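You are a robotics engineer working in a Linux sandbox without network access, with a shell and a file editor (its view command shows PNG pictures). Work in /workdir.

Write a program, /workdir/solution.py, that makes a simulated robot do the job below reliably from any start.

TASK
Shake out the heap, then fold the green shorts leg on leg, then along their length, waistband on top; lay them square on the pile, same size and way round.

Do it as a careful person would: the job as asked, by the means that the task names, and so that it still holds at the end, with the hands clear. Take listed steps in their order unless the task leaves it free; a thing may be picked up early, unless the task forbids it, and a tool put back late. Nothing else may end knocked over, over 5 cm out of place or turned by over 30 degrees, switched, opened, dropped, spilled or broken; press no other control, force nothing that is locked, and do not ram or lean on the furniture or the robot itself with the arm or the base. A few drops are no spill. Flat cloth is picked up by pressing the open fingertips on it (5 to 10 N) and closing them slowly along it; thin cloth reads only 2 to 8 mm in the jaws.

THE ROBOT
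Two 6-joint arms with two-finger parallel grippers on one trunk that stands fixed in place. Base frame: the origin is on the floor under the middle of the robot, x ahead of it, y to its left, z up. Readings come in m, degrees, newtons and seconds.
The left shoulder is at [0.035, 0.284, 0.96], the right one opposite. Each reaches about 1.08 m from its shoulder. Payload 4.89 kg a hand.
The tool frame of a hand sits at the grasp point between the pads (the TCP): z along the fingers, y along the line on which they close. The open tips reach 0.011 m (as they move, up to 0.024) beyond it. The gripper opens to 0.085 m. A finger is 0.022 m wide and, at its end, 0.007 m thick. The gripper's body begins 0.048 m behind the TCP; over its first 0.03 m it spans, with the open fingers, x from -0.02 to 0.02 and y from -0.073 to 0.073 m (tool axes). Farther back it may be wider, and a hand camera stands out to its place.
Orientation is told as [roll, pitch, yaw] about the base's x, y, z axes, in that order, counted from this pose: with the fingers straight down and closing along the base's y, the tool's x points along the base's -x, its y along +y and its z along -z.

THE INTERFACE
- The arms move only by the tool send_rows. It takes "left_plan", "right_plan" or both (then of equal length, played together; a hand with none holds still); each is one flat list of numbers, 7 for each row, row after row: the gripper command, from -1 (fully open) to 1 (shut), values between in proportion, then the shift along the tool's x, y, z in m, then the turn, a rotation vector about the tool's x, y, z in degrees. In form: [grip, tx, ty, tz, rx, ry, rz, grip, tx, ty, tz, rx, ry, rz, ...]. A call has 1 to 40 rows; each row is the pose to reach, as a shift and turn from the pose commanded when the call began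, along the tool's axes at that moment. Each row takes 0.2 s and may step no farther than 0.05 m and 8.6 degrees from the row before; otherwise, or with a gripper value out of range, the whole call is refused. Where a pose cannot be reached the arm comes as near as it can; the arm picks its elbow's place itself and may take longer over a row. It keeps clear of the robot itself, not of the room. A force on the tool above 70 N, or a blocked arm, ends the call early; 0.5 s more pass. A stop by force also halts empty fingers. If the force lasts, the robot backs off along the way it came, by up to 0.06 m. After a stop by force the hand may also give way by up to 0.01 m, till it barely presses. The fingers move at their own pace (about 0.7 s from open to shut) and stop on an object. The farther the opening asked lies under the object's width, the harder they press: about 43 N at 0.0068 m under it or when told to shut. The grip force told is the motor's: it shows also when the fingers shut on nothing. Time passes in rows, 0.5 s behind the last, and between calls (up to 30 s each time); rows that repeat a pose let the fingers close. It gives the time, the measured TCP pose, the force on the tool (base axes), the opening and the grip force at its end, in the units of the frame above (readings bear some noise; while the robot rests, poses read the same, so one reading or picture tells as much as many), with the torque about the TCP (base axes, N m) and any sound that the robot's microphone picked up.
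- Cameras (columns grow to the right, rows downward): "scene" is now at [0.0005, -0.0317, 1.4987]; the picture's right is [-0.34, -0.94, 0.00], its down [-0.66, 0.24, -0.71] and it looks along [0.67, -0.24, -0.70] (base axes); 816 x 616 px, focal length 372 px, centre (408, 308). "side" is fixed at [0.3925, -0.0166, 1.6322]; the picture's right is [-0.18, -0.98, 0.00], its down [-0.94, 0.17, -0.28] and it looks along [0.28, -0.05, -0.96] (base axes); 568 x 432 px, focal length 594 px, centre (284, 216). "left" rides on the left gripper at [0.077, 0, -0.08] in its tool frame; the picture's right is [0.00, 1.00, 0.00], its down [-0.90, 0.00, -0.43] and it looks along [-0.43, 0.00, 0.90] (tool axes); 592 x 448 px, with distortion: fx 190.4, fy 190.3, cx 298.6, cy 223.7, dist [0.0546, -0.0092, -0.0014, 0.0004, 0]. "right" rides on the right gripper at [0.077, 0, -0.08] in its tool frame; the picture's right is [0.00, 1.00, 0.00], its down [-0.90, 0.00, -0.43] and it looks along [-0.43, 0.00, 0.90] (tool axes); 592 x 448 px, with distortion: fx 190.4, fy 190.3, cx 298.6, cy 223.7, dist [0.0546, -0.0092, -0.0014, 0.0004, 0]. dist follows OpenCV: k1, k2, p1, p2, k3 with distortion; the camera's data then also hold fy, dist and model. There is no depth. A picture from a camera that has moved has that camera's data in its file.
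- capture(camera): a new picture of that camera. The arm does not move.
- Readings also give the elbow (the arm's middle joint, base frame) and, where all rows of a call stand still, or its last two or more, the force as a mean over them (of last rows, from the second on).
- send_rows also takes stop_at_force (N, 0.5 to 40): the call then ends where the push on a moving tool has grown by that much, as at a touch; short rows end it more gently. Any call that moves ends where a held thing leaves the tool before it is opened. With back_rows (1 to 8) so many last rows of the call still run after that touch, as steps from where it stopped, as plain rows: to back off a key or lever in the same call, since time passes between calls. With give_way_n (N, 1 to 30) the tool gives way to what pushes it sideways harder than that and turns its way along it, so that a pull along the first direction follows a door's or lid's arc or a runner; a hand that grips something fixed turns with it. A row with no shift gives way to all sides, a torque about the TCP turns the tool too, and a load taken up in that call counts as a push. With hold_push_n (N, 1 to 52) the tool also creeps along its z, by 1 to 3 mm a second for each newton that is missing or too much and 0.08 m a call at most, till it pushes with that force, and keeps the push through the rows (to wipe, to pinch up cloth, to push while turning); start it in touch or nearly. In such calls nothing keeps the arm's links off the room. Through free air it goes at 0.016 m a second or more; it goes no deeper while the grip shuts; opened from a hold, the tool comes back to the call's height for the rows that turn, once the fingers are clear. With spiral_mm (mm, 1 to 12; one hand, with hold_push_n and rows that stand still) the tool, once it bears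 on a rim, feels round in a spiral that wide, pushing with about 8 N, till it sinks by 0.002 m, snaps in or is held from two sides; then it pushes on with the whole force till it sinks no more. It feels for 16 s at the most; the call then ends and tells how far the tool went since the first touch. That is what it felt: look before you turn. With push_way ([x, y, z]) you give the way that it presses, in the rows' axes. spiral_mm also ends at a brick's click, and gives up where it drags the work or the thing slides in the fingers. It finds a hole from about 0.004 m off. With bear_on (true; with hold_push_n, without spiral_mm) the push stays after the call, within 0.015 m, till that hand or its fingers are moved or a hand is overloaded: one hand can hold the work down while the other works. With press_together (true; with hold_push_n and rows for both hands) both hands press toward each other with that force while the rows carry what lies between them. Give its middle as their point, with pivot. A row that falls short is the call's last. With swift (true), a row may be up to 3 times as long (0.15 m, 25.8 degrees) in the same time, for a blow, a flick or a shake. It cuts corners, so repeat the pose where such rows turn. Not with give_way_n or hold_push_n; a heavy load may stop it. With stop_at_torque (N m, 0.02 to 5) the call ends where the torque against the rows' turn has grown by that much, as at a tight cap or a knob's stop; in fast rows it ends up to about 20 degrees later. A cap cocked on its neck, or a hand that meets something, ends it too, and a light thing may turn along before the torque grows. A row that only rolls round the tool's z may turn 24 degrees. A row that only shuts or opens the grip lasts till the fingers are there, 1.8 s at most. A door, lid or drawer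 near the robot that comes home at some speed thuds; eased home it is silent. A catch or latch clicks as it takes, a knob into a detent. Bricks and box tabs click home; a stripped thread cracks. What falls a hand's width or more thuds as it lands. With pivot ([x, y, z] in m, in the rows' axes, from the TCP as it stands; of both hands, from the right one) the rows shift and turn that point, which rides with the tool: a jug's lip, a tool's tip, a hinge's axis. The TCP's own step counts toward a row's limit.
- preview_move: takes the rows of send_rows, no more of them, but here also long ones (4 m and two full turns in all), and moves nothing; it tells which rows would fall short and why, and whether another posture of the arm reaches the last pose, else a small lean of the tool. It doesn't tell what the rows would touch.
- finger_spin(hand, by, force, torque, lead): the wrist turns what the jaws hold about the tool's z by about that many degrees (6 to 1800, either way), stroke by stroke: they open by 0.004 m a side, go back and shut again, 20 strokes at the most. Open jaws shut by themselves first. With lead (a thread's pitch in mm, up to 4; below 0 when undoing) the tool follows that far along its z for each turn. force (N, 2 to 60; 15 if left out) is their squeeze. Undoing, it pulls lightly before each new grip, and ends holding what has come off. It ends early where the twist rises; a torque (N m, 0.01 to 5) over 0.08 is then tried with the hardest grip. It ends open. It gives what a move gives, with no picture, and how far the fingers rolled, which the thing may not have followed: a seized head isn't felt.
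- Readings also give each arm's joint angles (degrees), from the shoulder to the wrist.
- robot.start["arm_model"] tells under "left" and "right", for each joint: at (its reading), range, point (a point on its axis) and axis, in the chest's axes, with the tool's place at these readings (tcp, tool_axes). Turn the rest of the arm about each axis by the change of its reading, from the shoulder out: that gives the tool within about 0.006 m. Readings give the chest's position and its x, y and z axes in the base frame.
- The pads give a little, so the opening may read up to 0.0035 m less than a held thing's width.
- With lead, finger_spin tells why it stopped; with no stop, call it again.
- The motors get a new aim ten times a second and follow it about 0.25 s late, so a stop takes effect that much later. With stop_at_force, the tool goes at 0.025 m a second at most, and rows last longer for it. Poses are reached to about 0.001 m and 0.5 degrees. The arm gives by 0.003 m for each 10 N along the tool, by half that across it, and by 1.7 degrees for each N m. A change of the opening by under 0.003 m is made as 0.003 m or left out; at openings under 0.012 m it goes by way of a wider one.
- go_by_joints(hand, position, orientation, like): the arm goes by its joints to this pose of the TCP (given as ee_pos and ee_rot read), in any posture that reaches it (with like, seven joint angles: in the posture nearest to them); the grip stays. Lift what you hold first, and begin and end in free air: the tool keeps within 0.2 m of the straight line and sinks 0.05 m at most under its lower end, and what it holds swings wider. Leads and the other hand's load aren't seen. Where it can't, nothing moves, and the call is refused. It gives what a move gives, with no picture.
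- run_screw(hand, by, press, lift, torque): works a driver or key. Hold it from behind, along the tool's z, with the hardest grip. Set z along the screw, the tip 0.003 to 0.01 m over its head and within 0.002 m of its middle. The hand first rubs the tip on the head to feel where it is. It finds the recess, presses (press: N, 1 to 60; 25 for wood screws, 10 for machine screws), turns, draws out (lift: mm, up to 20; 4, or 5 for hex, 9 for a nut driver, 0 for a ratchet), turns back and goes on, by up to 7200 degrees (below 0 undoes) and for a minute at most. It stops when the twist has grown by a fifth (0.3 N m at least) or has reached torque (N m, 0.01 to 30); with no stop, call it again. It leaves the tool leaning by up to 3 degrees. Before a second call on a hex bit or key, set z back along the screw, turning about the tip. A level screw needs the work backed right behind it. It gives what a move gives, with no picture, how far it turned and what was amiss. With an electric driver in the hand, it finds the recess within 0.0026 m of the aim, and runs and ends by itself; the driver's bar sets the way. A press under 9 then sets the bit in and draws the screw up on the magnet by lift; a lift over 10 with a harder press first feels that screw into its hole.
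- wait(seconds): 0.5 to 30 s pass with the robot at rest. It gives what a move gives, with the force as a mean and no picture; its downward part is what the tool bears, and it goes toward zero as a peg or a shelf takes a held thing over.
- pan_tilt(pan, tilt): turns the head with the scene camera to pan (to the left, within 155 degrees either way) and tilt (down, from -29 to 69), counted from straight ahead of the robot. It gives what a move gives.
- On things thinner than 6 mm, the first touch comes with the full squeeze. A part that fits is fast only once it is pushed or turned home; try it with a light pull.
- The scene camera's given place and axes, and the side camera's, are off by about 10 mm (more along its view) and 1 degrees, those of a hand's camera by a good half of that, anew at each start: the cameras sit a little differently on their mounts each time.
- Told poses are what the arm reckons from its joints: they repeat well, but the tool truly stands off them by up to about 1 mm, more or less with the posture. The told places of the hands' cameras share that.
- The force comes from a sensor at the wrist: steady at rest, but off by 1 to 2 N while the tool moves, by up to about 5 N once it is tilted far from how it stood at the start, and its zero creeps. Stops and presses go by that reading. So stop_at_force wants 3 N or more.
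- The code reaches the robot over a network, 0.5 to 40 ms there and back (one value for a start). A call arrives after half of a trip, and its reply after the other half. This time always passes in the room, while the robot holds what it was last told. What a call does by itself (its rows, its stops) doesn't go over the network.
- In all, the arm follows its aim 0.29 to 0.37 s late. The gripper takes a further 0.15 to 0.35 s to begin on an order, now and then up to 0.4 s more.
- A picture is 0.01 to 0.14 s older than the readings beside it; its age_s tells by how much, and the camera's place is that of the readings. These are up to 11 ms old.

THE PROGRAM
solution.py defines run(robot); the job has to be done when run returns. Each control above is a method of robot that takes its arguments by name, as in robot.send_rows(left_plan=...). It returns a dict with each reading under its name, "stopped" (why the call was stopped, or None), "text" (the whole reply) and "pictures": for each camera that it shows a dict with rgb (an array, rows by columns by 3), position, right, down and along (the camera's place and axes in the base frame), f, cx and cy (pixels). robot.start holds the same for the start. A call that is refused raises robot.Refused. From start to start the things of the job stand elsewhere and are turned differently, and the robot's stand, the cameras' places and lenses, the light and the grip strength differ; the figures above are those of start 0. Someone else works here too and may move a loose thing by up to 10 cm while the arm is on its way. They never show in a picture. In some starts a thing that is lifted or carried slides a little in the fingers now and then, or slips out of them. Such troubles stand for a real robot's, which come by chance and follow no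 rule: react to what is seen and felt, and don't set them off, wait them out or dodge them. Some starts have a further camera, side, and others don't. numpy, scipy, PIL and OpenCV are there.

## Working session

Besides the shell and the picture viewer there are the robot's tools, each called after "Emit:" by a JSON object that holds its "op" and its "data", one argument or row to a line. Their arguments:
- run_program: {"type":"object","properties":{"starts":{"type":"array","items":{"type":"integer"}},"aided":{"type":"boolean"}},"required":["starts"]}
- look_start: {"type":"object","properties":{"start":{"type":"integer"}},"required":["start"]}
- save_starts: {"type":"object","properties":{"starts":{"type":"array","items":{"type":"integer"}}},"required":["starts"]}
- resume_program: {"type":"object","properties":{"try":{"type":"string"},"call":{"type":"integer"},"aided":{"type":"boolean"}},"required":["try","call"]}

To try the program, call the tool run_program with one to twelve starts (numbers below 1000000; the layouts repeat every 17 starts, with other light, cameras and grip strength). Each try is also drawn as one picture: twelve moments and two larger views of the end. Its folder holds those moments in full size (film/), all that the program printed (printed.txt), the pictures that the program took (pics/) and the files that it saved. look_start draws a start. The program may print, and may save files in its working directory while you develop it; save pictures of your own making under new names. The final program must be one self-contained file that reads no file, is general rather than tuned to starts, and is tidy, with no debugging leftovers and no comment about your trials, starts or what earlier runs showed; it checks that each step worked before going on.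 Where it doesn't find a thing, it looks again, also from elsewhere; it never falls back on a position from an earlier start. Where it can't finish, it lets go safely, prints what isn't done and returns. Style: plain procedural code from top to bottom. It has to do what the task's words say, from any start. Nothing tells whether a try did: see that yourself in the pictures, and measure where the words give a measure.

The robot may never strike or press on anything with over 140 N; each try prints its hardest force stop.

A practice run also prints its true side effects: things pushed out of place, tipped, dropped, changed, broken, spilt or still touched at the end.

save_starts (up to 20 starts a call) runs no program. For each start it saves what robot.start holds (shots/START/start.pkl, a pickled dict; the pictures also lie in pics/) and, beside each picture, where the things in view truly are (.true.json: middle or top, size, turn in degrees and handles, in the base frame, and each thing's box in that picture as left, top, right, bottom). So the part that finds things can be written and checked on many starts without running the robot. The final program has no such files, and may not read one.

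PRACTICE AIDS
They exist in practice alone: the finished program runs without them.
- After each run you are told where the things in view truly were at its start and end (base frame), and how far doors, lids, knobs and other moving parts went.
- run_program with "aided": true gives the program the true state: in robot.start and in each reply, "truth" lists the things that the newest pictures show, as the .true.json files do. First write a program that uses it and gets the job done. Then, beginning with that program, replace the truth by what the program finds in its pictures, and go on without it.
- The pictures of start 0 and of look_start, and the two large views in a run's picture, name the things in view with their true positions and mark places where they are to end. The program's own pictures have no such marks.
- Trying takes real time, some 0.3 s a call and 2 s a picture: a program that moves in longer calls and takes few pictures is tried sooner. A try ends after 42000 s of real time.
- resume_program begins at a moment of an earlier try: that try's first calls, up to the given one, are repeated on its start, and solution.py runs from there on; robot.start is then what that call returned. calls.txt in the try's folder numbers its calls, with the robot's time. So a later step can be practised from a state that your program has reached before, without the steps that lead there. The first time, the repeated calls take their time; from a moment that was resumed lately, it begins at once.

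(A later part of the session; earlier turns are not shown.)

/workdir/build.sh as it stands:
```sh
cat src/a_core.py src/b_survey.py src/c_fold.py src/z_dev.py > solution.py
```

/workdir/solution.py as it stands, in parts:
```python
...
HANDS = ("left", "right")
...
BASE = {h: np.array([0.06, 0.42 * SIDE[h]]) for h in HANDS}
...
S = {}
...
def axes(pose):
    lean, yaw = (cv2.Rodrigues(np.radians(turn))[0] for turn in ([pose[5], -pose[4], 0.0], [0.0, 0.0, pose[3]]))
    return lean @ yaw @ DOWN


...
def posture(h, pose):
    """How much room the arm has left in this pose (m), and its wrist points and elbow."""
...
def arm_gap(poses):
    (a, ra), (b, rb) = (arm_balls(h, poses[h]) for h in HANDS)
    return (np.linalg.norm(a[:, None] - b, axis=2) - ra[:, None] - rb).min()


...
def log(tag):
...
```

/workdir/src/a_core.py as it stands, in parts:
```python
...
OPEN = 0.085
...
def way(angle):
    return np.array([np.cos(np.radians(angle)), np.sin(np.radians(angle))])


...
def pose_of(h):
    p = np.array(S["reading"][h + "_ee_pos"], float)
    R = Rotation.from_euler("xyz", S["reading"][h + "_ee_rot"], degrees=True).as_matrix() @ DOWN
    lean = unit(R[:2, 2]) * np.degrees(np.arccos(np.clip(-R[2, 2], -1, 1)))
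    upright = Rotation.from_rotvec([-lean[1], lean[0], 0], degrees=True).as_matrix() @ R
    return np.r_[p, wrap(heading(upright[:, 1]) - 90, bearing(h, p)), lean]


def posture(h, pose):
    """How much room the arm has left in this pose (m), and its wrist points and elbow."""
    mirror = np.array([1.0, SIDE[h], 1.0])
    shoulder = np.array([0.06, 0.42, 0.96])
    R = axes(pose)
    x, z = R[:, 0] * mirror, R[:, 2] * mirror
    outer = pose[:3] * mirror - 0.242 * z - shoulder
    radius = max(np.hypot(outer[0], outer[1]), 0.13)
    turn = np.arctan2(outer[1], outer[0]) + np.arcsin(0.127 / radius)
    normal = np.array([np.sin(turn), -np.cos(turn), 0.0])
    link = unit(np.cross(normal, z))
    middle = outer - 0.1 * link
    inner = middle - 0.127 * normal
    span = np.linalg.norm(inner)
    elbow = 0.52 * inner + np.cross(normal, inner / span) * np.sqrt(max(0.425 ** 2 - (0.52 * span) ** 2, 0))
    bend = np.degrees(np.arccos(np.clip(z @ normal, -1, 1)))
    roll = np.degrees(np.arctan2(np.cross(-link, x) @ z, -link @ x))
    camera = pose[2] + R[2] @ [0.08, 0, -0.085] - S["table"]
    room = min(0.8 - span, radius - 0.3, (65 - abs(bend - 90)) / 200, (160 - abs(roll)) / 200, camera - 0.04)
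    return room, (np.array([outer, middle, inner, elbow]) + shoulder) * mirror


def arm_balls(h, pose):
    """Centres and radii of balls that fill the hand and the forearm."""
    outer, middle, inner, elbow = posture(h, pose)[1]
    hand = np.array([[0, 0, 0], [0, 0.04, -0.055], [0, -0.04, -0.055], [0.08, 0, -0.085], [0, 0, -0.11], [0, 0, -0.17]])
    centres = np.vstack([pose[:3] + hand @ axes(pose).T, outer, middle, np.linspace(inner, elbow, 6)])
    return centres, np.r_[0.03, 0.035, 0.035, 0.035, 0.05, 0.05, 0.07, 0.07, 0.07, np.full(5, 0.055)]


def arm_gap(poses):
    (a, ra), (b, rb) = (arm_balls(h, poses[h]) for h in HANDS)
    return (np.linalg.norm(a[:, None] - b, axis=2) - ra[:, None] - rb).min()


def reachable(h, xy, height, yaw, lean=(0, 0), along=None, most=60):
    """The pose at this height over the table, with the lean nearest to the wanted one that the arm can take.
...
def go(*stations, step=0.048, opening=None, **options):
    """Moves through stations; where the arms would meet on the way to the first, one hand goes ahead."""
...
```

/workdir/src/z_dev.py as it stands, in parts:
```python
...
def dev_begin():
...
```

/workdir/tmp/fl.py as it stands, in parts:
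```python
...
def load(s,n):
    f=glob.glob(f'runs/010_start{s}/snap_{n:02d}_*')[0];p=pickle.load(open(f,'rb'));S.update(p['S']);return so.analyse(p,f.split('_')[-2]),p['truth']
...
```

```bash
cd /workdir; sh build.sh; cat > tmp/g4.py <<'E'
import sys,re,glob,numpy as np
sys.path.insert(0,'/workdir')
import solution as so
from solution import *
S['table']=0.74
def balls(h,pose):
    outer,middle,inner,elbow=posture(h,pose)[1]
    n=(middle-inner)/0.127
    sh=np.r_[BASE[h],0.96]
    hand = np.array([[0, 0, 0], [0, 0.04, -0.055], [0, -0.04, -0.055], [0.08, 0, -0.085], [0, 0, -0.11], [0, 0, -0.17],[0,0,-0.26]])
    parts=[('hand',pose[:3] + hand @ axes(pose).T,np.r_[0.03, 0.035, 0.035, 0.035, 0.045, 0.04,0.04]),
      ('w2',np.linspace(outer,middle,4),.04),('w1',np.linspace(middle,inner-.02*n,5),.04),('fore',np.linspace(inner,elbow,14),.038),
      ('elb',np.linspace(elbow+.027*n,elbow+.147*n,5),.055),('up',np.linspace(elbow+.138*n,sh+.138*n,14),.05)]
    return parts
def gap(P):
    best=[]
    for n,a,ra in balls('left',P['left']):
        for m,b,rb in balls('right',P['right']):
            d=np.linalg.norm(a[:,None]-b,axis=2)-np.reshape(ra,(-1,1))-rb
            best.append((round(float(d.min()),3),n,m))
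    return sorted(best)[:2]
if __name__=='__main__':
  for s in (1,3,4,6,7,13,14,15,16):
    L=[l for l in open(f'runs/013_start{s}/log.txt') if l.startswith('[short')]
    for l in L[:1]+L[-1:]:
        P={h:np.array(eval(re.search(r'\| %s (\[.*?\])'%h[0],l).group(1))) for h in HANDS}
        print(s,round(arm_gap(P),3),gap(P),posture('left',P['left'])[1][3].round(3),re.search(r'left_elbow: (\[.*?\])',l).group(1))
E
python tmp/g4.py; grep -h -m1 "short" runs/013_start13/log.txt | cut -c230-700; grep -v "^ \|real" runs/013_start1/calls.txt | tail -12 | cut -c1-200
```

```text
1 0.1 [(0.028, 'elb', 'hand'), (0.033, 'elb', 'w2')] [0.357 0.447 1.263] [0.3609, 0.443, 1.259]
1 0.099 [(0.027, 'elb', 'hand'), (0.033, 'elb', 'w2')] [0.357 0.446 1.263] [0.362, 0.4431, 1.259]
3 0.108 [(0.028, 'elb', 'hand'), (0.032, 'elb', 'w2')] [0.361 0.433 1.26 ] [0.3661, 0.428, 1.2549]
3 0.11 [(0.027, 'elb', 'hand'), (0.031, 'elb', 'w2')] [0.364 0.434 1.257] [0.368, 0.4301, 1.2532]
4 0.096 [(0.047, 'elb', 'hand'), (0.056, 'elb', 'w2')] [0.259 0.418 1.336] [0.2679, 0.4131, 1.3299]
4 0.097 [(0.048, 'elb', 'hand'), (0.057, 'elb', 'w2')] [0.259 0.418 1.336] [0.2679, 0.4131, 1.3299]
6 0.104 [(0.025, 'elb', 'hand'), (0.028, 'elb', 'w2')] [0.381 0.415 1.238] [0.3851, 0.411, 1.2341]
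6 0.105 [(0.023, 'elb', 'hand'), (0.026, 'elb', 'w2')] [0.382 0.416 1.237] [0.3849, 0.412, 1.2341]
7 0.107 [(0.029, 'elb', 'hand'), (0.033, 'elb', 'w2')] [0.36  0.439 1.26 ] [0.364, 0.4349, 1.2559]
7 0.109 [(0.032, 'elb', 'hand'), (0.036, 'elb', 'w2')] [0.359 0.441 1.261] [0.3639, 0.4361, 1.257]
13 0.095 [(0.062, 'up', 'w1'), (0.062, 'up', 'w2')] [0.181 0.469 1.364] [0.195, 0.4682, 1.3601]
13 0.095 [(0.062, 'up', 'w1'), (0.062, 'up', 'w2')] [0.181 0.469 1.364] [0.1959, 0.468, 1.36]
14 0.1 [(0.022, 'elb', 'hand'), (0.025, 'elb', 'w2')] [0.395 0.437 1.221] [0.3971, 0.4329, 1.218]
14 0.102 [(0.022, 'elb', 'hand'), (0.025, 'elb', 'w2')] [0.394 0.439 1.222] [0.397, 0.4361, 1.218]
15 0.107 [(0.039, 'elb', 'hand'), (0.048, 'elb', 'w2')] [0.299 0.451 1.31 ] [0.3069, 0.4469, 1.3049]
15 0.107 [(0.04, 'elb', 'hand'), (0.049, 'elb', 'w2')] [0.299 0.451 1.31 ] [0.3069, 0.4469, 1.3049]
16 0.095 [(0.021, 'elb', 'hand'), (0.025, 'elb', 'w2')] [0.401 0.442 1.213] [0.403, 0.438, 1.21]
16 0.095 [(0.022, 'elb', 'hand'), (0.026, 'elb', 'w2')] [0.401 0.441 1.213] [0.4028, 0.4369, 1.2099]
0.0, 83.5, 103.3, 90.0, -17.1] left_elbow: [0.195, 0.4682, 1.3601] left hand out of reach, approached as far as the arm can: row 9 (row 9: the arm would meet the other arm; short b] real 149 t 50.6 | l [0.689, 0.535, 1.028, 5.3, 0.0, 0.0] f [-0.4, 0.0, 0.1] w 0.0420 | r [0.46, 0.383, 1.031, 34.647, 21.891, 13.883] f [-0.4, -0.5, 0.5] w 0.0420
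27 53.9 s send_rows
28 55.6 s send_rows
29 57.1 s send_rows
30 60.1 s send_rows
31 61.0 s send_rows
32 61.8 s send_rows
33 62.7 s send_rows
34 63.5 s send_rows
35 64.4 s send_rows
36 65.3 s send_rows
37 66.5 s send_rows
38 70.6 s send_rows
```

```bash
cd /workdir; python - <<'E'
import re
s=open('src/a_core.py').read()
s=s.replace("""    elbow = 0.52 * inner + np.cross(normal, inner / span) * np.sqrt(max(0.425 ** 2 - (0.52 * span) ** 2, 0))
""","""    ahead = (0.425 ** 2 - 0.392 ** 2 + span ** 2) / (2 * span)
    elbow = (ahead * inner + np.cross(normal, inner) * np.sqrt(max(0.425 ** 2 - ahead ** 2, 0))) / span
""")
open('src/a_core.py','w').write(s)
E
sh build.sh; python tmp/g4.py | awk 'NR%2==1'; grep -h "short" runs/013_start*/log.txt | grep -o "short b.*\]" | head -3 | cut -c1-100
```

```text
1 0.099 [(0.023, 'elb', 'hand'), (0.028, 'elb', 'w2')] [0.363 0.447 1.257] [0.3609, 0.443, 1.259]
3 0.107 [(0.024, 'elb', 'hand'), (0.027, 'elb', 'w2')] [0.367 0.433 1.254] [0.3661, 0.428, 1.2549]
4 0.094 [(0.036, 'elb', 'hand'), (0.045, 'elb', 'w2')] [0.27  0.418 1.33 ] [0.2679, 0.4131, 1.3299]
6 0.104 [(0.022, 'elb', 'hand'), (0.024, 'elb', 'w2')] [0.386 0.415 1.233] [0.3851, 0.411, 1.2341]
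7 0.106 [(0.024, 'elb', 'hand'), (0.028, 'elb', 'w2')] [0.365 0.439 1.255] [0.364, 0.4349, 1.2559]
13 0.095 [(0.054, 'up', 'hand'), (0.054, 'up', 'w2')] [0.195 0.474 1.359] [0.195, 0.4682, 1.3601]
14 0.1 [(0.019, 'elb', 'hand'), (0.022, 'elb', 'w2')] [0.399 0.438 1.216] [0.3971, 0.4329, 1.218]
15 0.105 [(0.031, 'elb', 'hand'), (0.039, 'elb', 'w2')] [0.307 0.452 1.304] [0.3069, 0.4469, 1.3049]
16 0.094 [(0.019, 'elb', 'hand'), (0.022, 'elb', 'w2')] [0.404 0.442 1.209] [0.403, 0.438, 1.21]
short b] real 149 t 50.6 | l [0.689, 0.535, 1.028, 5.3, 0.0, 0.0] f [-0.4, 0.0, 0.1] w 0.0420 | r [0
short b] real 154 t 52.4 | l [0.689, 0.535, 1.028, 5.3, 0.0, 0.0] f [-0.6, 0.7, 0.2] w 0.0420 | r [0
short b] real 157 t 53.4 | l [0.689, 0.535, 1.028, 5.3, 0.0, 0.0] f [-0.7, 0.3, 0.0] w 0.0420 | r [0
```

```bash
cd /workdir; python - <<'E'
s=open('src/a_core.py').read()
old=s[s.index('def arm_balls'):s.index('def arm_gap')]
new='''def arm_balls(h, pose):
    """Centres and radii of balls that fill the hand and the arm, with the room that the arms keep from each other."""
    outer, middle, inner, elbow = posture(h, pose)[1]
    hand = np.array([[0, 0, 0], [0, 0.04, -0.055], [0, -0.04, -0.055], [0.08, 0, -0.085], [0, 0, -0.11], [0, 0, -0.17]])
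    upper_arm = np.linspace(elbow, np.r_[BASE[h], 0.96], 8) + 1.1 * (middle - inner)
    centres = np.vstack([pose[:3] + hand @ axes(pose).T, outer, middle, np.linspace(inner, elbow, 6), upper_arm])
    return centres, np.r_[0.03, 0.035, 0.035, 0.035, 0.05, 0.05, 0.07, 0.07, 0.07, np.full(5, 0.055), np.full(8, 0.08)]


'''
s=s.replace(old,new)
open('src/a_core.py','w').write(s)
E
sh build.sh; python tmp/g4.py | awk 'NR%2==1' | cut -c1-12; time python mock3.py 0,1,2,3,4,5,6,7,8,9,10,11,12,13,14,15,16 t 2>&1 | cut -c1-260
```

```text
1 -0.023 [(0
3 -0.023 [(0
4 -0.006 [(0
6 -0.025 [(0
7 -0.022 [(0
13 -0.005 [(
14 -0.028 [(
15 -0.011 [(
16 -0.029 [(
    look stacking cost 0.20
0 t t 201 calls 94 [16, 16, 29, 33, 97, 19, 13, 17] flat [ 0.92  0.13 10.  ] aside 0.00 offset [0. 0.] gaps {'fold_leg': 0.02}
    fold_leg_on_leg gaps [ 0.34 0.32 0.3 0.29 0.27 0.24 0.21 0.18 0.15 0.12 0.09 0.07 0.04 0.02 -0. -0.01] {'left': array([ 0.9 , 0.35, 0.87, -35. , 16.38, -11.47]), 'right': array([ 0.48, 0.39, 0.87, 45. , 28.28, 28.28])}
    fold_leg_on_leg gaps [ 0.38 0.4 0.4 0.4 0.4 0.4 0.4 0.4 0.4 0.4 0.38 0.34 0.3 0.26 0.23 0.19 0.16 0.12 0.09 0.06 0.03 0.01 -0.01 -0.01] {'left': array([ 0.9 , 0.35, 0.87, -35. , 16.38, -11.47]), 'right': array([ 0.48, 0.39, 0.87, 45. , 28.28, 28.28])}
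    fold_leg_on_leg gaps [ 0.33 0.3 0.27 0.25 0.23 0.21 0.19 0.16 0.13 0.11 0.09 0.07 0.06 0.06 0.06 0.07 0.07 0.07 0.06 0.05 0.04 0.02 0.01 -0.01] {'left': array([ 0.9 , 0.35, 0.87, -35. , 16.38, -11.47]), 'right': array([ 0.48, 0.39, 0.87, 45. , 28.28, 28.28
    fold_leg_on_leg trouble the arms would meet
Not done: the arms would meet
1 t t 147 calls 70 [15, 12, 30, 33, 97, 19] flat [0.94 0.17 5.  ] aside 0.10 offset [0.02 0.1 ] gaps {}
    fold_leg_on_leg gaps [ 0.35 0.33 0.31 0.29 0.27 0.26 0.24 0.21 0.18 0.14 0.11 0.08 0.05 0.03 0. -0.01] {'left': array([ 0.94, 0.26, 0.87, -40. , 15.32, -12.86]), 'right': array([ 0.53, 0.34, 0.87, 40. , 30.64, 25.71])}
    fold_leg_on_leg gaps [ 0.38 0.38 0.39 0.39 0.4 0.4 0.4 0.4 0.4 0.4 0.4 0.4 0.36 0.33 0.29 0.25 0.21 0.17 0.14 0.1 0.07 0.04 0.01 -0.01 -0.01] {'left': array([ 0.94, 0.26, 0.87, -40. , 15.32, -12.86]), 'right': array([ 0.53, 0.34, 0.87, 40. , 30.64, 25.71])
    fold_leg_on_leg gaps [ 0.34 0.31 0.28 0.25 0.22 0.19 0.17 0.15 0.14 0.13 0.13 0.14 0.12 0.12 0.12 0.12 0.12 0.11 0.1 0.08 0.07 0.05 0.03 0.01 -0.01] {'left': array([ 0.94, 0.26, 0.87, -40. , 15.32, -12.86]), 'right': array([ 0.53, 0.34, 0.87, 40. , 30.64, 
    fold_leg_on_leg trouble the arms would meet
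Not done: the arms would meet
2 t t 150 calls 70 [16, 13, 29, 33, 97, 19] flat [0.96 0.08 0.  ] aside 0.20 offset [0.02 0.2 ] gaps {}
    look stacking cost 0.09
3 t t 212 calls 99 [15, 29, 30, 33, 96, 19, 13, 17] flat [0.94 0.11 5.  ] aside 0.20 offset [0. 0.] gaps {'fold_leg': 0.0}
    look stacking cost 0.81
    fold_onto_pile gaps [ 0.01 -0. -0.01 -0.02 -0.01] {'left': array([ 0.35, 0.38, 0.93, -105.73, -3.02, -23.35]), 'right': array([ 0.28, 0.15, 0.93, 74.26, 31.47, 0.93])}
    fold_onto_pile gaps [ 0.02 0.02 -0. -0.01 -0.02 -0.01] {'left': array([ 0.35, 0.38, 0.93, -105.73, -3.02, -23.35]), 'right': array([ 0.28, 0.15, 0.93, 74.26, 31.47, 0.93])}
    fold_onto_pile gaps [ 0. -0. -0. -0.01 -0.02 -0.01] {'left': array([ 0.35, 0.38, 0.93, -105.73, -3.02, -23.35]), 'right': array([ 0.28, 0.15, 0.93, 74.26, 31.47, 0.93])}
    fold_onto_pile trouble the arms would meet
Not done: the arms would meet
4 t t 183 calls 87 [16, 17, 30, 33, 96, 19, 13] flat [ 0.83  0.13 20.  ] aside 0.00 offset [-0.04 -0.3 ] gaps {'fold_ont': 0.02}
    look stacking cost 0.15
5 t t 200 calls 94 [15, 15, 29, 33, 97, 19, 13, 18] flat [0.93 0.1  5.  ] aside 0.00 offset [0. 0.] gaps {'fold_leg': 0.01}
    fold_leg_on_leg gaps [ 0.34 0.32 0.3 0.28 0.26 0.24 0.23 0.2 0.17 0.13 0.1 0.07 0.03 0.01 -0.01 -0.03] {'left': array([ 0.93, 0.23, 0.87, -45. , 14.14, -14.14]), 'right': array([ 0.52, 0.34, 0.87, 35. , 32.77, 22.94])}
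    fold_leg_on_leg gaps [ 0.37 0.38 0.39 0.39 0.39 0.4 0.4 0.4 0.4 0.4 0.4 0.4 0.36 0.32 0.28 0.24 0.2 0.16 0.12 0.08 0.05 0.02 -0.01 -0.03 -0.03] {'left': array([ 0.93, 0.23, 0.87, -45. , 14.14, -14.14]), 'right': array([ 0.52, 0.34, 0.87, 35. , 32.77, 22.94
    fold_leg_on_leg gaps [ 0.33 0.3 0.27 0.24 0.21 0.18 0.16 0.14 0.12 0.12 0.12 0.14 0.12 0.12 0.12 0.12 0.11 0.1 0.09 0.08 0.06 0.04 0.02 -0.01 -0.03] {'left': array([ 0.93, 0.23, 0.87, -45. , 14.14, -14.14]), 'right': array([ 0.52, 0.34, 0.87, 35. , 32.77, 
    fold_leg_on_leg trouble the arms would meet
Not done: the arms would meet
6 t t 138 calls 65 [15, 2, 30, 33, 97, 19] flat [ 0.94  0.05 -5.  ] aside 0.00 offset [0. 0.] gaps {}
    fold_leg_on_leg gaps [ 0.34 0.33 0.31 0.3 0.29 0.25 0.22 0.19 0.16 0.13 0.1 0.08 0.05 0.02 0. -0.01] {'left': array([ 0.91, 0.32, 0.87, -35. , 16.38, -11.47]), 'right': array([ 0.48, 0.36, 0.87, 45. , 28.28, 28.28])}
    fold_leg_on_leg gaps [ 0.38 0.39 0.4 0.4 0.4 0.4 0.4 0.4 0.4 0.4 0.39 0.35 0.32 0.28 0.24 0.21 0.17 0.14 0.1 0.07 0.04 0.02 -0.01 -0.01] {'left': array([ 0.91, 0.32, 0.87, -35. , 16.38, -11.47]), 'right': array([ 0.48, 0.36, 0.87, 45. , 28.28, 28.28])}
    fold_leg_on_leg gaps [ 0.33 0.31 0.28 0.26 0.24 0.22 0.19 0.15 0.12 0.1 0.07 0.06 0.05 0.04 0.04 0.04 0.05 0.06 0.05 0.04 0.03 0.02 0. -0.01] {'left': array([ 0.91, 0.32, 0.87, -35. , 16.38, -11.47]), 'right': array([ 0.48, 0.36, 0.87, 45. , 28.28, 28.28])
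    fold_leg_on_leg trouble the arms would meet
Not done: the arms would meet
7 t t 149 calls 70 [15, 13, 29, 33, 96, 19] flat [0.95 0.14 5.  ] aside 0.15 offset [-0.04  0.14] gaps {}
    look stacking cost 0.18
8 t t 202 calls 94 [16, 15, 30, 33, 97, 18, 13, 17] flat [0.91 0.   0.  ] aside 0.00 offset [0. 0.] gaps {'fold_leg': 0.01}
    fold_leg_on_leg gaps [ 0.34 0.33 0.31 0.3 0.28 0.27 0.24 0.21 0.18 0.15 0.12 0.09 0.06 0.03 0.01 -0.01] {'left': array([ 0.9 , 0.3 , 0.87, -35. , 16.38, -11.47]), 'right': array([ 0.47, 0.34, 0.87, 45. , 28.28, 28.28])}
    fold_leg_on_leg gaps [ 0.38 0.39 0.39 0.4 0.4 0.4 0.4 0.4 0.4 0.4 0.4 0.37 0.33 0.29 0.26 0.22 0.19 0.15 0.12 0.09 0.06 0.03 0.01 -0.01] {'left': array([ 0.9 , 0.3 , 0.87, -35. , 16.38, -11.47]), 'right': array([ 0.47, 0.34, 0.87, 45. , 28.28, 28.28])}
    fold_leg_on_leg gaps [ 0.33 0.31 0.28 0.26 0.23 0.21 0.2 0.17 0.14 0.11 0.09 0.07 0.05 0.04 0.04 0.04 0.05 0.06 0.05 0.04 0.03 0.02 0.01 -0.01] {'left': array([ 0.9 , 0.3 , 0.87, -35. , 16.38, -11.47]), 'right': array([ 0.47, 0.34, 0.87, 45. , 28.28, 28.28
    fold_leg_on_leg trouble the arms would meet
Not done: the arms would meet
9 t t 148 calls 70 [16, 13, 29, 33, 96, 19] flat [0.94 0.12 5.  ] aside 0.20 offset [-0.02  0.2 ] gaps {}
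    look stacking cost 0.12
10 t t 211 calls 99 [17, 28, 29, 32, 94, 19, 13, 17] flat [ 0.77  0.   25.  ] aside 0.15 offset [0. 0.] gaps {}
    look stacking cost 0.76
    fold_onto_pile gaps [ 0. -0.01 -0.02 -0.02 -0.02] {'left': array([ 0.35, 0.38, 0.93, -106.04, -3.08, -24.04]), 'right': array([ 0.27, 0.16, 0.93, 73.93, 31.5 , 0.85])}
    fold_onto_pile gaps [ 0.01 0.01 -0.01 -0.02 -0.02 -0.02] {'left': array([ 0.35, 0.38, 0.93, -106.04, -3.08, -24.04]), 'right': array([ 0.27, 0.16, 0.93, 73.93, 31.5 , 0.85])}
    fold_onto_pile gaps [-0. -0.01 -0.01 -0.02 -0.02 -0.02] {'left': array([ 0.35, 0.38, 0.93, -106.04, -3.08, -24.04]), 'right': array([ 0.27, 0.16, 0.93, 73.93, 31.5 , 0.85])}
    fold_onto_pile trouble the arms would meet
Not done: the arms would meet
11 t t 183 calls 87 [16, 17, 30, 33, 95, 19, 13] flat [ 0.85  0.17 25.  ] aside 0.00 offset [-0.06 -0.29] gaps {'fold_ont': 0.01}
    look stacking cost 0.20
12 t t 201 calls 94 [16, 15, 30, 33, 97, 19, 13, 18] flat [ 0.86  0.01 25.  ] aside 0.00 offset [0. 0.] gaps {'fold_leg': 0.05}
    fold_leg_on_leg gaps [ 0.39 0.37 0.34 0.31 0.28 0.26 0.22 0.18 0.14 0.1 0.06 0.03 -0. -0.03 -0.06 -0.09 -0.09] {'left': array([ 0.7 , 0.54, 0.87, -20. , 0. , 0. ]), 'right': array([ 0.3 , 0.48, 0.87, 60. , 5. , 8.66])}
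    fold_leg_on_leg gaps [ 0.4 0.4 0.4 0.41 0.41 0.41 0.41 0.41 0.42 0.42 0.37 0.33 0.29 0.24 0.2 0.16 0.12 0.07 0.03 -0. -0.03 -0.05 -0.07 -0.09 -0.09] {'left': array([ 0.7 , 0.54, 0.87, -20. , 0. , 0. ]), 'right': array([ 0.31, 0.44, 0.88, 59.12, 4.71, 8.15]
    fold_leg_on_leg gaps [ 0.39 0.35 0.31 0.28 0.24 0.2 0.17 0.14 0.12 0.1 0.09 0.09 0.06 0.04 0.02 0.02 0.03 0.02 0.01 -0.01 -0.02 -0.04 -0.05 -0.07 -0.09] {'left': array([ 0.7 , 0.54, 0.87, -20. , 0. , 0. ]), 'right': array([ 0.3 , 0.48, 0.87, 60. , 5. , 8.6
    fold_leg_on_leg trouble the arms would meet
Not done: the arms would meet
13 t t 138 calls 65 [16, 1, 30, 33, 97, 19] flat [ 0.78  0.38 20.  ] aside 0.00 offset [0. 0.] gaps {}
    fold_leg_on_leg gaps [ 0.34 0.32 0.3 0.29 0.27 0.25 0.23 0.19 0.16 0.13 0.1 0.07 0.04 0.02 -0. -0.01] {'left': array([ 0.95, 0.29, 0.87, -40. , 15.32, -12.86]), 'right': array([ 0.57, 0.37, 0.87, 40. , 30.64, 25.71])}
    fold_leg_on_leg gaps [ 0.39 0.39 0.39 0.4 0.4 0.4 0.4 0.4 0.4 0.4 0.4 0.38 0.34 0.31 0.27 0.24 0.2 0.16 0.12 0.09 0.05 0.02 0. -0.01 -0.01] {'left': array([ 0.95, 0.29, 0.87, -40. , 15.32, -12.86]), 'right': array([ 0.57, 0.37, 0.87, 40. , 30.64, 25.71])}
    fold_leg_on_leg gaps [ 0.33 0.3 0.27 0.25 0.22 0.19 0.17 0.15 0.13 0.12 0.12 0.13 0.13 0.13 0.14 0.13 0.14 0.13 0.12 0.1 0.08 0.06 0.04 0.01 -0.01] {'left': array([ 0.95, 0.29, 0.87, -40. , 15.32, -12.86]), 'right': array([ 0.57, 0.37, 0.87, 40. , 30.64, 2
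    fold_leg_on_leg trouble the arms would meet
Not done: the arms would meet
14 t t 151 calls 71 [16, 12, 30, 34, 98, 19] flat [0.98 0.11 0.  ] aside 0.10 offset [-0.02  0.1 ] gaps {}
    fold_leg_on_leg gaps [ 0.31 0.28 0.26 0.23 0.21 0.19 0.17 0.15 0.12 0.08 0.05 0.03 -0. -0.03 -0.05 -0.06] {'left': array([ 0.8 , 0.41, 0.87, -30. , 0. , 0. ]), 'right': array([ 0.37, 0.43, 0.87, 50. , 1.97, 4.6 ])}
    fold_leg_on_leg gaps [ 0.36 0.38 0.4 0.4 0.4 0.4 0.4 0.4 0.41 0.36 0.32 0.28 0.24 0.2 0.16 0.12 0.08 0.04 0.01 -0.02 -0.03 -0.04 -0.06 -0.06] {'left': array([ 0.8 , 0.41, 0.87, -30. , 0. , 0. ]), 'right': array([ 0.37, 0.43, 0.87, 50. , 1.97, 4.6 ])}
    fold_leg_on_leg gaps [ 0.3 0.27 0.23 0.2 0.16 0.13 0.1 0.08 0.07 0.07 0.08 0.09 0.08 0.07 0.07 0.07 0.06 0.05 0.04 0.02 0. -0.02 -0.04 -0.06] {'left': array([ 0.8 , 0.41, 0.87, -30. , 0. , 0. ]), 'right': array([ 0.37, 0.43, 0.87, 50. , 1.97, 4.6 ])}
    fold_leg_on_leg trouble the arms would meet
Not done: the arms would meet
15 t t 149 calls 70 [15, 13, 30, 33, 97, 18] flat [ 0.85  0.24 10.  ] aside 0.15 offset [-0.07  0.13] gaps {}
    fold_leg_on_leg gaps [ 0.35 0.33 0.31 0.29 0.27 0.25 0.23 0.2 0.17 0.13 0.1 0.07 0.05 0.03 0. -0.01] {'left': array([ 0.96, 0.28, 0.87, -40. , 15.32, -12.86]), 'right': array([ 0.58, 0.36, 0.87, 40. , 30.64, 25.71])}
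    fold_leg_on_leg gaps [ 0.38 0.39 0.39 0.4 0.4 0.4 0.4 0.4 0.4 0.4 0.4 0.39 0.35 0.31 0.28 0.24 0.2 0.17 0.13 0.09 0.06 0.03 0.01 -0.01 -0.01] {'left': array([ 0.96, 0.28, 0.87, -40. , 15.32, -12.86]), 'right': array([ 0.58, 0.36, 0.87, 40. , 30.64, 25.71])
    fold_leg_on_leg gaps [ 0.34 0.3 0.27 0.25 0.22 0.19 0.17 0.15 0.13 0.12 0.12 0.13 0.13 0.13 0.14 0.14 0.14 0.13 0.12 0.11 0.09 0.06 0.04 0.02 -0.01] {'left': array([ 0.96, 0.28, 0.87, -40. , 15.32, -12.86]), 'right': array([ 0.58, 0.36, 0.87, 40. , 30.64, 
    fold_leg_on_leg trouble the arms would meet
Not done: the arms would meet
16 t t 139 calls 65 [15, 2, 30, 33, 97, 19] flat [0.98 0.1  0.  ] aside 0.00 offset [0. 0.] gaps {}
real	1m51.486s
user	1m46.300s
sys	0m7.346s
```

View /workdir/tmp/a.png

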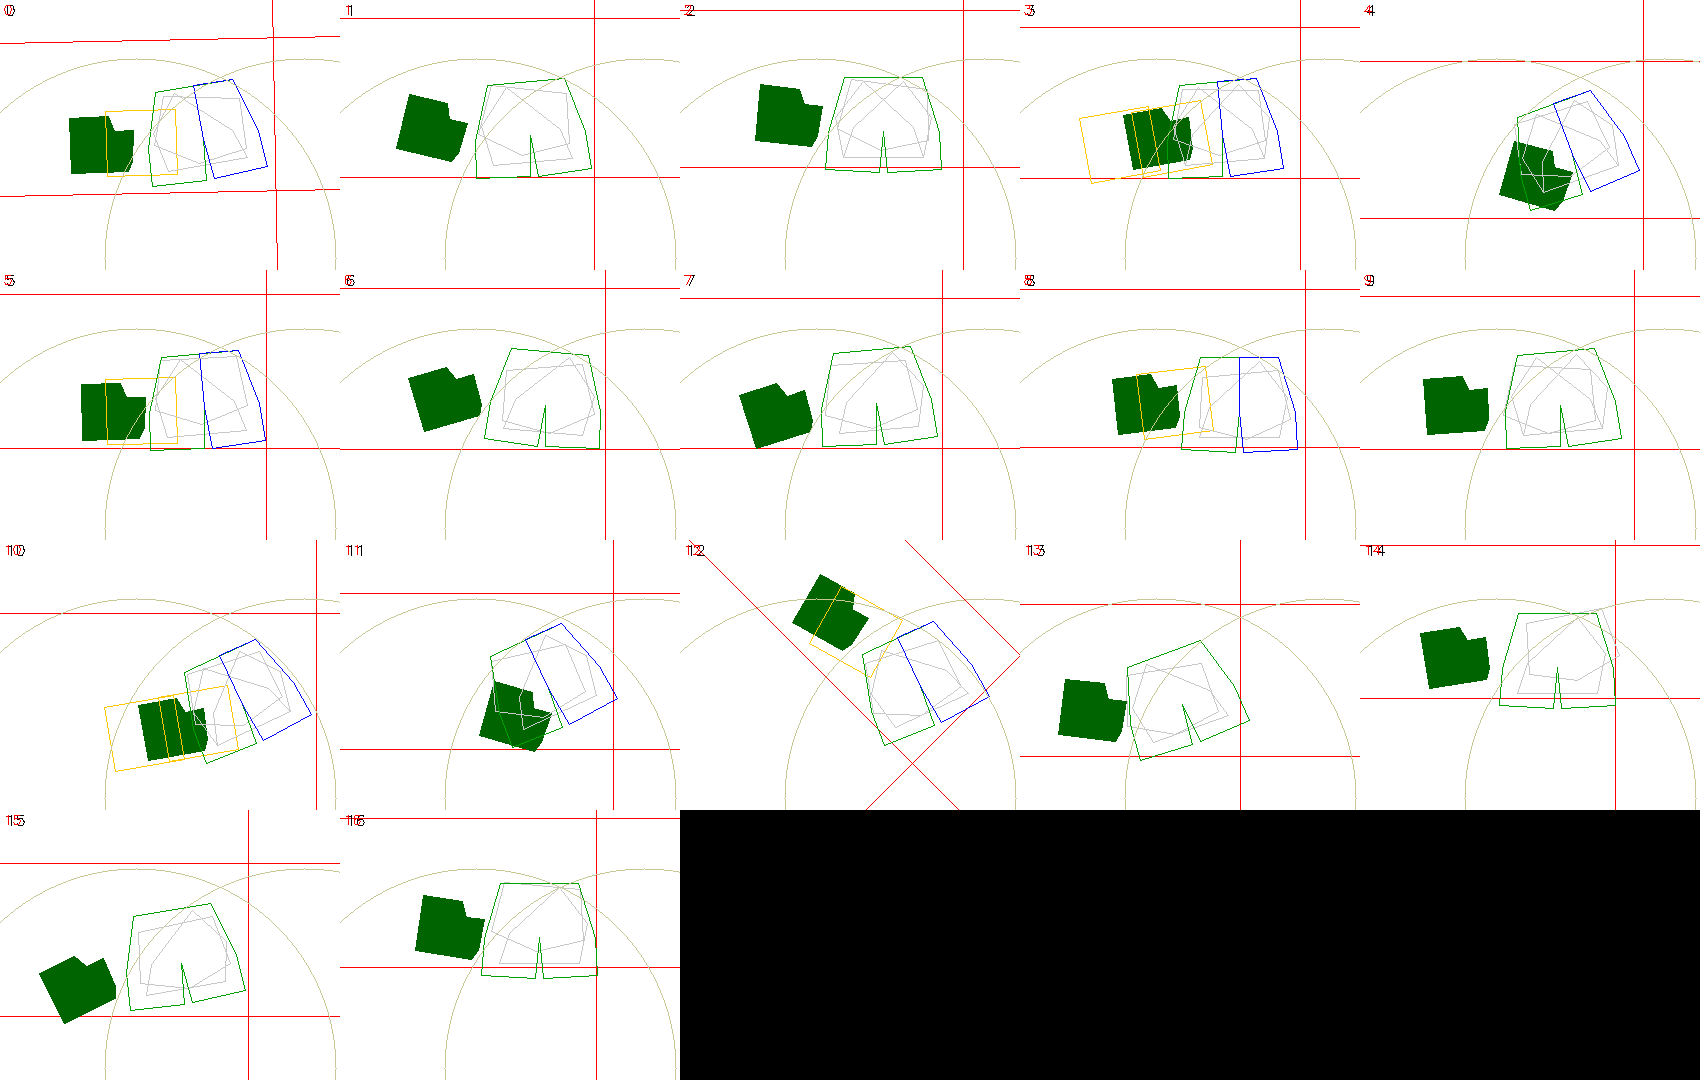

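```bash
cd /workdir; cat > src/x_prev.py <<'E'

def run(robot):
    S.update({"robot": robot, "reading": robot.start, "holding": set(), "wood": {}, "tips": [], "table": 0.74,
              "opening": {h: OPEN for h in HANDS}, "camera shift": np.zeros(2), "offset": np.zeros(2), "work": np.array([0.7, 0.1])})
    dev_begin()
    rng = np.random.default_rng(int(robot.start["left_ee_pos"][0] * 1e5))
    out = []
    for k in range(8):
        xy = np.array([rng.uniform(0.66, 0.96), 0]); xy[1] = 0.32 + (0.9 - xy[0]) * 0.8 + rng.uniform(-0.2, 0.06)
        yaw = rng.uniform(-45, 10) if k < 6 else rng.uniform(-120, -70)
        if k >= 6: xy = np.array([rng.uniform(0.35, 0.7), rng.uniform(0.3, 0.5)])
        L = reachable("left", xy, 0.12, yaw, rng.uniform(0, 35) * way(yaw))
        go({"left": L, "right": np.r_[0.5, -0.15, 0.9, 45, 0, 0]})
        for j in range(14):
            yr = rng.uniform(20, 100)
            lean = rng.uniform(0, 45) * way(yr)
            end = np.r_[rng.uniform(0.28, 0.62), rng.uniform(0.45, 0.6), rng.uniform(0.84, 1.0), yr, lean]
            mid = end - [0, 0.5, 0, 0, 0, 0]
            poses = [mid] + list(np.linspace(mid + [0, 0.12, 0, 0, 0, 0], end, 39))
            now = pose_of("right"); R = axes(now)
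            rows = [[-1, *(R.T @ (p[:3] - now[:3])), *Rotation.from_matrix(R.T @ axes(p)).as_rotvec(degrees=True)] for p in poses]
            try:
                r = robot.preview_move(right_plan=np.ravel(rows).tolist())
                out.append((pose_of("left"), poses, r["text"]))
            except robot.Refused as e:
                out.append((pose_of("left"), poses, "refused %s" % e))
            pickle.dump(out, open("prev.pkl", "wb"))
    log("end")
E
cat src/a_core.py src/b_survey.py src/c_fold.py src/z_dev.py src/x_prev.py > solution.py
```

```text
(no output)
```

Emit:
{"op": "run_program", "data": {
  "starts": [14,16,2],
  "aided": true
}}

```text
start 14: the program ran to its end; ended at 22 s after 120 calls; force stops 0; side effects: none; picture: runs/014_start14/film.png
truly, at the start (base frame, m): green hiking shorts middle [0.802, 0.126, 0.773], its own corners (two of the hem, then the upper outer ends) [[0.757, 0.144, 0.741], [0.743, 0.027, 0.741], [0.849, -0.004, 0.745], [0.898, 0.138, 0.743]], the middle of its top edge [0.811, 0.047, 0.741], 19% lying open; folded green shorts middle [0.793, 0.517, 0.773], turned -81.0 degrees; folded green shorts middle [0.787, 0.52, 0.757], turned -84.0 degrees; pile board middle [0.796, 0.523, 0.744], turned -82.0 degrees
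truly, at the end (base frame, m): green hiking shorts middle [0.802, 0.126, 0.773], its own corners (two of the hem, then the upper outer ends) [[0.757, 0.144, 0.741], [0.743, 0.027, 0.741], [0.849, -0.004, 0.745], [0.898, 0.138, 0.743]], the middle of its top edge [0.811, 0.047, 0.741], 19% lying open; folded green shorts middle [0.793, 0.517, 0.773], turned -81.0 degrees; folded green shorts middle [0.787, 0.52, 0.757], turned -84.0 degrees; pile board middle [0.796, 0.523, 0.744], turned -82.0 degrees

start 16: the program ran to its end; ended at 19 s after 120 calls; force stops 0; side effects: none; picture: runs/014_start16/film.png
truly, at the start (base frame, m): green hiking shorts middle [0.781, 0.09, 0.773], its own corners (two of the hem, then the upper outer ends) [[0.741, 0.118, 0.741], [0.699, 0.008, 0.741], [0.793, -0.049, 0.745], [0.877, 0.077, 0.743]], the middle of its top edge [0.77, 0.011, 0.741], 19% lying open; folded green shorts middle [0.754, 0.522, 0.773], turned -98.0 degrees; folded green shorts middle [0.749, 0.53, 0.757], turned -100.0 degrees; pile board middle [0.759, 0.526, 0.744], turned -99.0 degrees
truly, at the end (base frame, m): green hiking shorts middle [0.781, 0.09, 0.773], its own corners (two of the hem, then the upper outer ends) [[0.741, 0.118, 0.741], [0.699, 0.008, 0.741], [0.793, -0.049, 0.745], [0.877, 0.077, 0.743]], the middle of its top edge [0.77, 0.011, 0.741], 19% lying open

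start 2: the program ran to its end; ended at 19 s after 120 calls; force stops 0; side effects: none; picture: runs/014_start2/film.png
truly, at the start (base frame, m): green hiking shorts middle [0.792, -0.047, 0.773], its own corners (two of the hem, then the upper outer ends) [[0.751, -0.021, 0.741], [0.713, -0.132, 0.741], [0.809, -0.185, 0.745], [0.888, -0.057, 0.743]], the middle of its top edge [0.783, -0.127, 0.741], 19% lying open; folded green shorts middle [0.751, 0.352, 0.773], turned -97.0 degrees; folded green shorts middle [0.744, 0.359, 0.757], turned -99.0 degrees; pile board middle [0.755, 0.357, 0.744], turned -98.0 degrees
truly, at the end (base frame, m): green hiking shorts middle [0.792, -0.047, 0.773], its own corners (two of the hem, then the upper outer ends) [[0.751, -0.021, 0.741], [0.713, -0.132, 0.741], [0.809, -0.185, 0.745], [0.888, -0.057, 0.743]], the middle of its top edge [0.783, -0.127, 0.741], 19% lying open; folded green shorts middle [0.751, 0.352, 0.773], turned -97.0 degrees; folded green shorts middle [0.744, 0.359, 0.757], turned -99.0 degrees; pile board middle [0.755, 0.357, 0.744], turned -98.0 degrees
```

```bash
cd /workdir; python - <<'E'
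import pickle
o=pickle.load(open('runs/014_start14/prev.pkl','rb'))
for L,P,t in o[:5]: print(L.round(2),P[-1].round(2),t[:700]);print()
E
```

```text
[ 0.88  0.21  0.86 -4.7   6.28 -0.52] [ 0.43  0.5   0.89 92.22 -0.72 18.62] right hand would fall short: row 14, 15, 16, 17, 18, 19, 20, 21, 22, 23, 24, 25, 26, 27, 28, 29, 30, 31, 32, 33, 34, 35, 36, 37, 38, 39, 40 (row 14: the arm would meet the other arm; short by 0.005 m and 0.0 degrees; no clear posture reaches the last pose from here; it does with the tool turned by [30.0, 1.0, 0.0] degrees about the base axes)

[ 0.88  0.21  0.86 -4.7   6.28 -0.52] [ 0.54  0.51  0.86 77.46  7.8  35.08] every row is in reach

[ 0.88  0.21  0.86 -4.7   6.28 -0.52] [ 0.6   0.5   0.91 64.61  8.58 18.08] right hand would fall short: row 27, 28, 29, 30, 31, 32, 33, 34, 35, 36, 37, 38, 39, 40 (row 27: the arm would meet the other arm; short by 0.01 m and 0.0 degrees; no clear posture reaches the last pose from here)

[ 0.88  0.21  0.86 -4.7   6.28 -0.52] [ 0.45  0.56  0.89 44.26 27.11 26.42] right hand would fall short: row 12, 13, 14, 15, 16, 17, 18, 19, 20, 21, 22, 23, 24, 25, 26, 27, 28, 29, 30, 31, 32, 33, 34, 35, 36, 37, 38, 39, 40 (row 12: the arm would meet the other arm; short by 0.007 m and 0.0 degrees; no clear posture reaches the last pose from here)

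[ 0.88  0.21  0.86 -4.7   6.28 -0.52] [ 0.28  0.56  0.99 40.49 28.7  24.51] right hand would fall short: row 5, 6, 7, 8, 9, 10, 11, 12, 13, 14, 15, 16, 17, 18, 19, 20, 21, 22, 23, 24, 25, 26, 27, 28, 29, 30, 31, 32, 33, 34, 35, 36, 37, 38, 39, 40 (row 5: the arm would meet the other arm; short by 0.009 m and 0.0 degrees; no clear posture reaches the last pose from here)
```

```bash
cd /workdir; sh build.sh; cat > tmp/g5.py <<'E'
import sys,re,glob,pickle,numpy as np
sys.path.insert(0,'/workdir');sys.path.insert(0,'/workdir/tmp')
from solution import *
S['table']=0.74
from g4 import gap
B=[];F=[]
for f in glob.glob('runs/014_*/prev.pkl'):
    for L,P,t in pickle.load(open(f,'rb')):
        m=re.search(r'\(row (\d+): the arm would meet the other arm; short by ([\d.]+) m and ([\d.]+)',t)
        if m and int(m[1])>2 and float(m[2])<0.02 and float(m[3])<1:
            k=int(m[1])-1;p=P[k].copy();p[1]-=float(m[2]);B.append(dict(left=L,right=p))
        elif 'every row' in t: F+= [dict(left=L,right=p) for p in P[5::4]]
if __name__=='__main__':
    print(len(B),len(F))
    import collections
    g=collections.defaultdict(list)
    for b in B:
        a=gap(b)[0];g[a[1:]].append((a[0],arm_gap(b)))
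    for k,v in g.items(): v=np.array(v);print(k,len(v),np.percentile(v[:,0],[0,10,50,90,100]).round(3),np.percentile(v[:,1],[0,10,50,90,100]).round(3))
E
python tmp/g5.py
```

```text
227 324
('elb', 'hand') 18 [0.026 0.026 0.045 0.052 0.056] [-0.023 -0.017 -0.006  0.007  0.021]
('fore', 'w2') 2 [0.005 0.005 0.006 0.006 0.006] [-0.04  -0.04  -0.038 -0.036 -0.036]
('up', 'hand') 71 [-0.004 -0.002  0.01   0.051  0.056] [-0.063 -0.056 -0.034 -0.001  0.017]
('fore', 'hand') 12 [0.002 0.005 0.01  0.025 0.028] [-0.044 -0.035 -0.025 -0.007 -0.006]
('elb', 'w1') 4 [0.012 0.012 0.014 0.018 0.018] [-0.039 -0.039 -0.037 -0.033 -0.032]
('hand', 'hand') 38 [-0.067 -0.048 -0.018  0.015  0.028] [-0.072 -0.058 -0.039 -0.014 -0.006]
('w1', 'hand') 56 [-0.009  0.005  0.02   0.035  0.038] [-0.039 -0.028 -0.017  0.     0.003]
('w2', 'hand') 3 [0.    0.001 0.006 0.016 0.019] [-0.024 -0.022 -0.016 -0.015 -0.015]
('up', 'w2') 10 [-0.004 -0.003 -0.001  0.04   0.042] [-0.064 -0.062 -0.059 -0.018 -0.016]
('elb', 'w2') 9 [0.016 0.016 0.022 0.034 0.048] [-0.033 -0.03  -0.028 -0.013  0.001]
('up', 'w1') 4 [-0.002 -0.001  0.02   0.042  0.043] [-0.06  -0.059 -0.038 -0.019 -0.018]
```

```bash
cd /workdir; cat > tmp/g6.py <<'E'
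from g5 import *
from scipy.optimize import least_squares
def pts(h,pose):
    outer,middle,inner,elbow=posture(h,pose)[1]
    return outer,middle,inner,elbow,(middle-inner)/0.127,np.r_[BASE[h],0.96],pose[:3],axes(pose)
PB=[{h:pts(h,b[h]) for h in HANDS} for b in B];PF=[{h:pts(h,b[h]) for h in HANDS} for b in F]
def model(P,q):
    outer,middle,inner,elbow,n,sh,p,R=P
    hand=np.array([[0,0,0],[0,0.04,-0.055],[0,-0.04,-0.055],[0.08,0,-0.085],[0,0,-0.08],[0,0,-0.13],[0,0,-0.18]])
    c=np.vstack([p+hand@R.T,np.linspace(outer,middle,3),np.linspace(middle,inner,3)[1:],np.linspace(inner,elbow,9)[1:],np.linspace(elbow,elbow+q[0]*n,3)[1:],np.linspace(elbow+q[1]*n,sh+q[2]*n,10)])
    r=np.r_[q[3],q[4],q[4],q[5],q[6],q[6],q[7],[q[8]]*5,[q[9]]*8,[q[10]]*2,np.linspace(q[11],q[12],10)]
    return c,r
def g(P,q,w=False):
    (a,ra),(b,rb)=model(P['left'],q),model(P['right'],q)
    d=np.linalg.norm(a[:,None]-b,axis=2)-ra[:,None]-rb
    return np.unravel_index(d.argmin(),d.shape) if w else d.min()
for q0 in (np.array([.13,.135,.135,.02,.03,.03,.045,.05,.05,.05,.07,.06,.06]),np.array([.05,.0,.135,.02,.03,.03,.045,.05,.05,.05,.07,.08,.08])):
    r=least_squares(lambda q:np.r_[[g(P,q) for P in PB],[min(g(P,q),0) for P in PF],.05*(q-q0)],q0,loss='soft_l1',f_scale=.005)
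    e=np.array([g(P,r.x) for P in PB]);print(r.x.round(3),np.percentile(e,[0,5,25,50,75,95,100]).round(3),min(g(P,r.x) for P in PF))
for P,b,x in sorted(zip(PB,B,e),key=lambda t:t[2])[::8]: print(round(x,3),[int(i) for i in g(P,r.x,True)],b['left'].round(2),b['right'].round(2))
E
cd /workdir; python tmp/g6.py
```

```text
[ 0.133  0.192  0.059 -0.017  0.023  0.016  0.046  0.044  0.054  0.04
  0.069  0.053  0.054] [-0.059 -0.025 -0.01   0.     0.009  0.022  0.091] -0.012084160594961396
[ 0.151  0.14   0.129 -0.02   0.024 -0.12   0.046  0.033  0.055  0.038
  0.093  0.005  0.095] [-0.057 -0.037 -0.01   0.     0.009  0.02   0.025] -0.015348978381746127
-0.057 [4, 4] [  0.35   0.33   0.86 -77.52  -5.44 -20.87] [ 0.39  0.35  0.88 29.57 22.18 12.59]
-0.038 [21, 7] [  0.96   0.12   0.86 -42.94  12.35  -4.22] [ 0.51  0.18  0.86 75.16  4.14 15.61]
-0.033 [21, 7] [  0.87   0.2    0.86 -33.2    1.56  -0.9 ] [4.700e-01 1.700e-01 1.000e+00 8.957e+01 3.000e-02 3.690e+00]
-0.024 [21, 9] [ 0.88  0.21  0.86 -4.7   6.28 -0.52] [ 0.56  0.3   0.92 77.87  0.85  3.95]
-0.018 [27, 7] [  0.76   0.39   0.86 -29.7   14.85  -8.47] [ 0.33  0.35  0.91 53.12 21.44 28.58]
-0.016 [27, 7] [  0.87   0.22   0.86 -25.28  17.22  -8.03] [ 0.29  0.26  0.88 37.07 21.95 16.59]
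-0.014 [27, 7] [ 0.72  0.49  0.86 -2.41  6.59 -0.48] [ 0.32  0.36  0.88 57.02 14.58 22.47]
-0.01 [9, 5] [  0.65   0.4    0.86 -97.66  -2.03 -10.62] [ 0.59  0.35  0.96 58.06  5.09  8.17]
-0.008 [21, 7] [  0.9    0.29   0.86 -20.72  17.55  -6.74] [ 0.41  0.23  0.99 69.79  7.49 20.36]
-0.005 [27, 7] [ 0.7   0.47  0.86 -8.25 19.83 -2.58] [ 0.32  0.37  0.98 55.79 24.54 36.11]
-0.003 [27, 7] [  0.73   0.35   0.86 -33.9    3.82  -2.57] [ 0.28  0.33  0.86 81.37  2.15 14.19]
-0.002 [14, 7] [  0.73   0.35   0.86 -33.9    3.82  -2.57] [ 0.47  0.4   0.9  49.79  3.39  4.01]
-0.001 [20, 7] [  0.9    0.29   0.86 -20.72  17.55  -6.74] [ 0.57  0.47  0.97 62.73 18.01 34.95]
-0.0 [26, 7] [ 0.76  0.42  0.86 -5.91 10.53 -1.19] [ 0.32  0.35  0.89 68.67  7.43 19.02]
0.0 [9, 1] [  0.68   0.34   0.86 -32.38  11.17  -6.85] [ 0.6   0.28  0.99 34.06 34.49 23.31]
0.001 [21, 7] [  0.93   0.15   0.86 -18.38   5.    -1.13] [ 0.42  0.15  0.92 83.92  2.24 21.04]
0.002 [9, 5] [   0.55    0.4     0.86 -114.81   -3.33   -6.72] [ 0.52  0.32  0.99 24.67 20.95  9.62]
0.002 [26, 7] [ 0.72  0.49  0.86 -2.41  6.59 -0.48] [ 0.42  0.33  0.95 24.91 34.62 16.08]
0.003 [27, 7] [  0.79   0.34   0.86 -22.05  26.39 -10.49] [ 0.3   0.27  0.86 47.52  2.26  2.47]
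0.004 [9, 1] [ 0.72  0.43  0.86  7.12 29.6   3.42] [ 0.56  0.31  0.94 36.21 22.9  16.77]
0.007 [21, 7] [  0.9    0.29   0.86 -20.72  17.55  -6.74] [ 0.31  0.28  0.94 83.9   2.49 23.27]
0.009 [21, 7] [  0.8    0.45   0.86 -29.37  13.25  -7.24] [ 0.39  0.23  0.97 29.34  0.69  0.39]
0.011 [21, 7] [  0.84   0.41   0.86 -10.48  10.75  -1.79] [ 0.4   0.39  0.91 99.24 -4.2  25.83]
0.012 [21, 7] [  0.78   0.4    0.86 -20.05  31.69 -12.04] [ 0.45  0.27  0.97 32.39 17.14 10.87]
0.013 [21, 7] [  0.79   0.34   0.86 -22.05  26.39 -10.49] [ 0.3   0.27  0.96 91.67 -0.47 16.19]
0.015 [21, 7] [  0.87   0.2    0.86 -33.2    1.56  -0.9 ] [ 0.42  0.24  0.85 49.79 16.18 19.14]
0.018 [21, 7] [ 0.76  0.42  0.86 -5.91 10.53 -1.19] [ 0.4   0.37  0.93 77.2   4.21 18.53]
0.02 [9, 4] [ 0.7   0.36  0.86 -5.89  5.7  -0.29] [ 0.51  0.31  0.97 40.34 18.23 15.48]
0.024 [25, 7] [ 0.7   0.47  0.86 -8.25 19.83 -2.58] [ 0.32  0.26  0.97 37.33 10.45  7.97]
```

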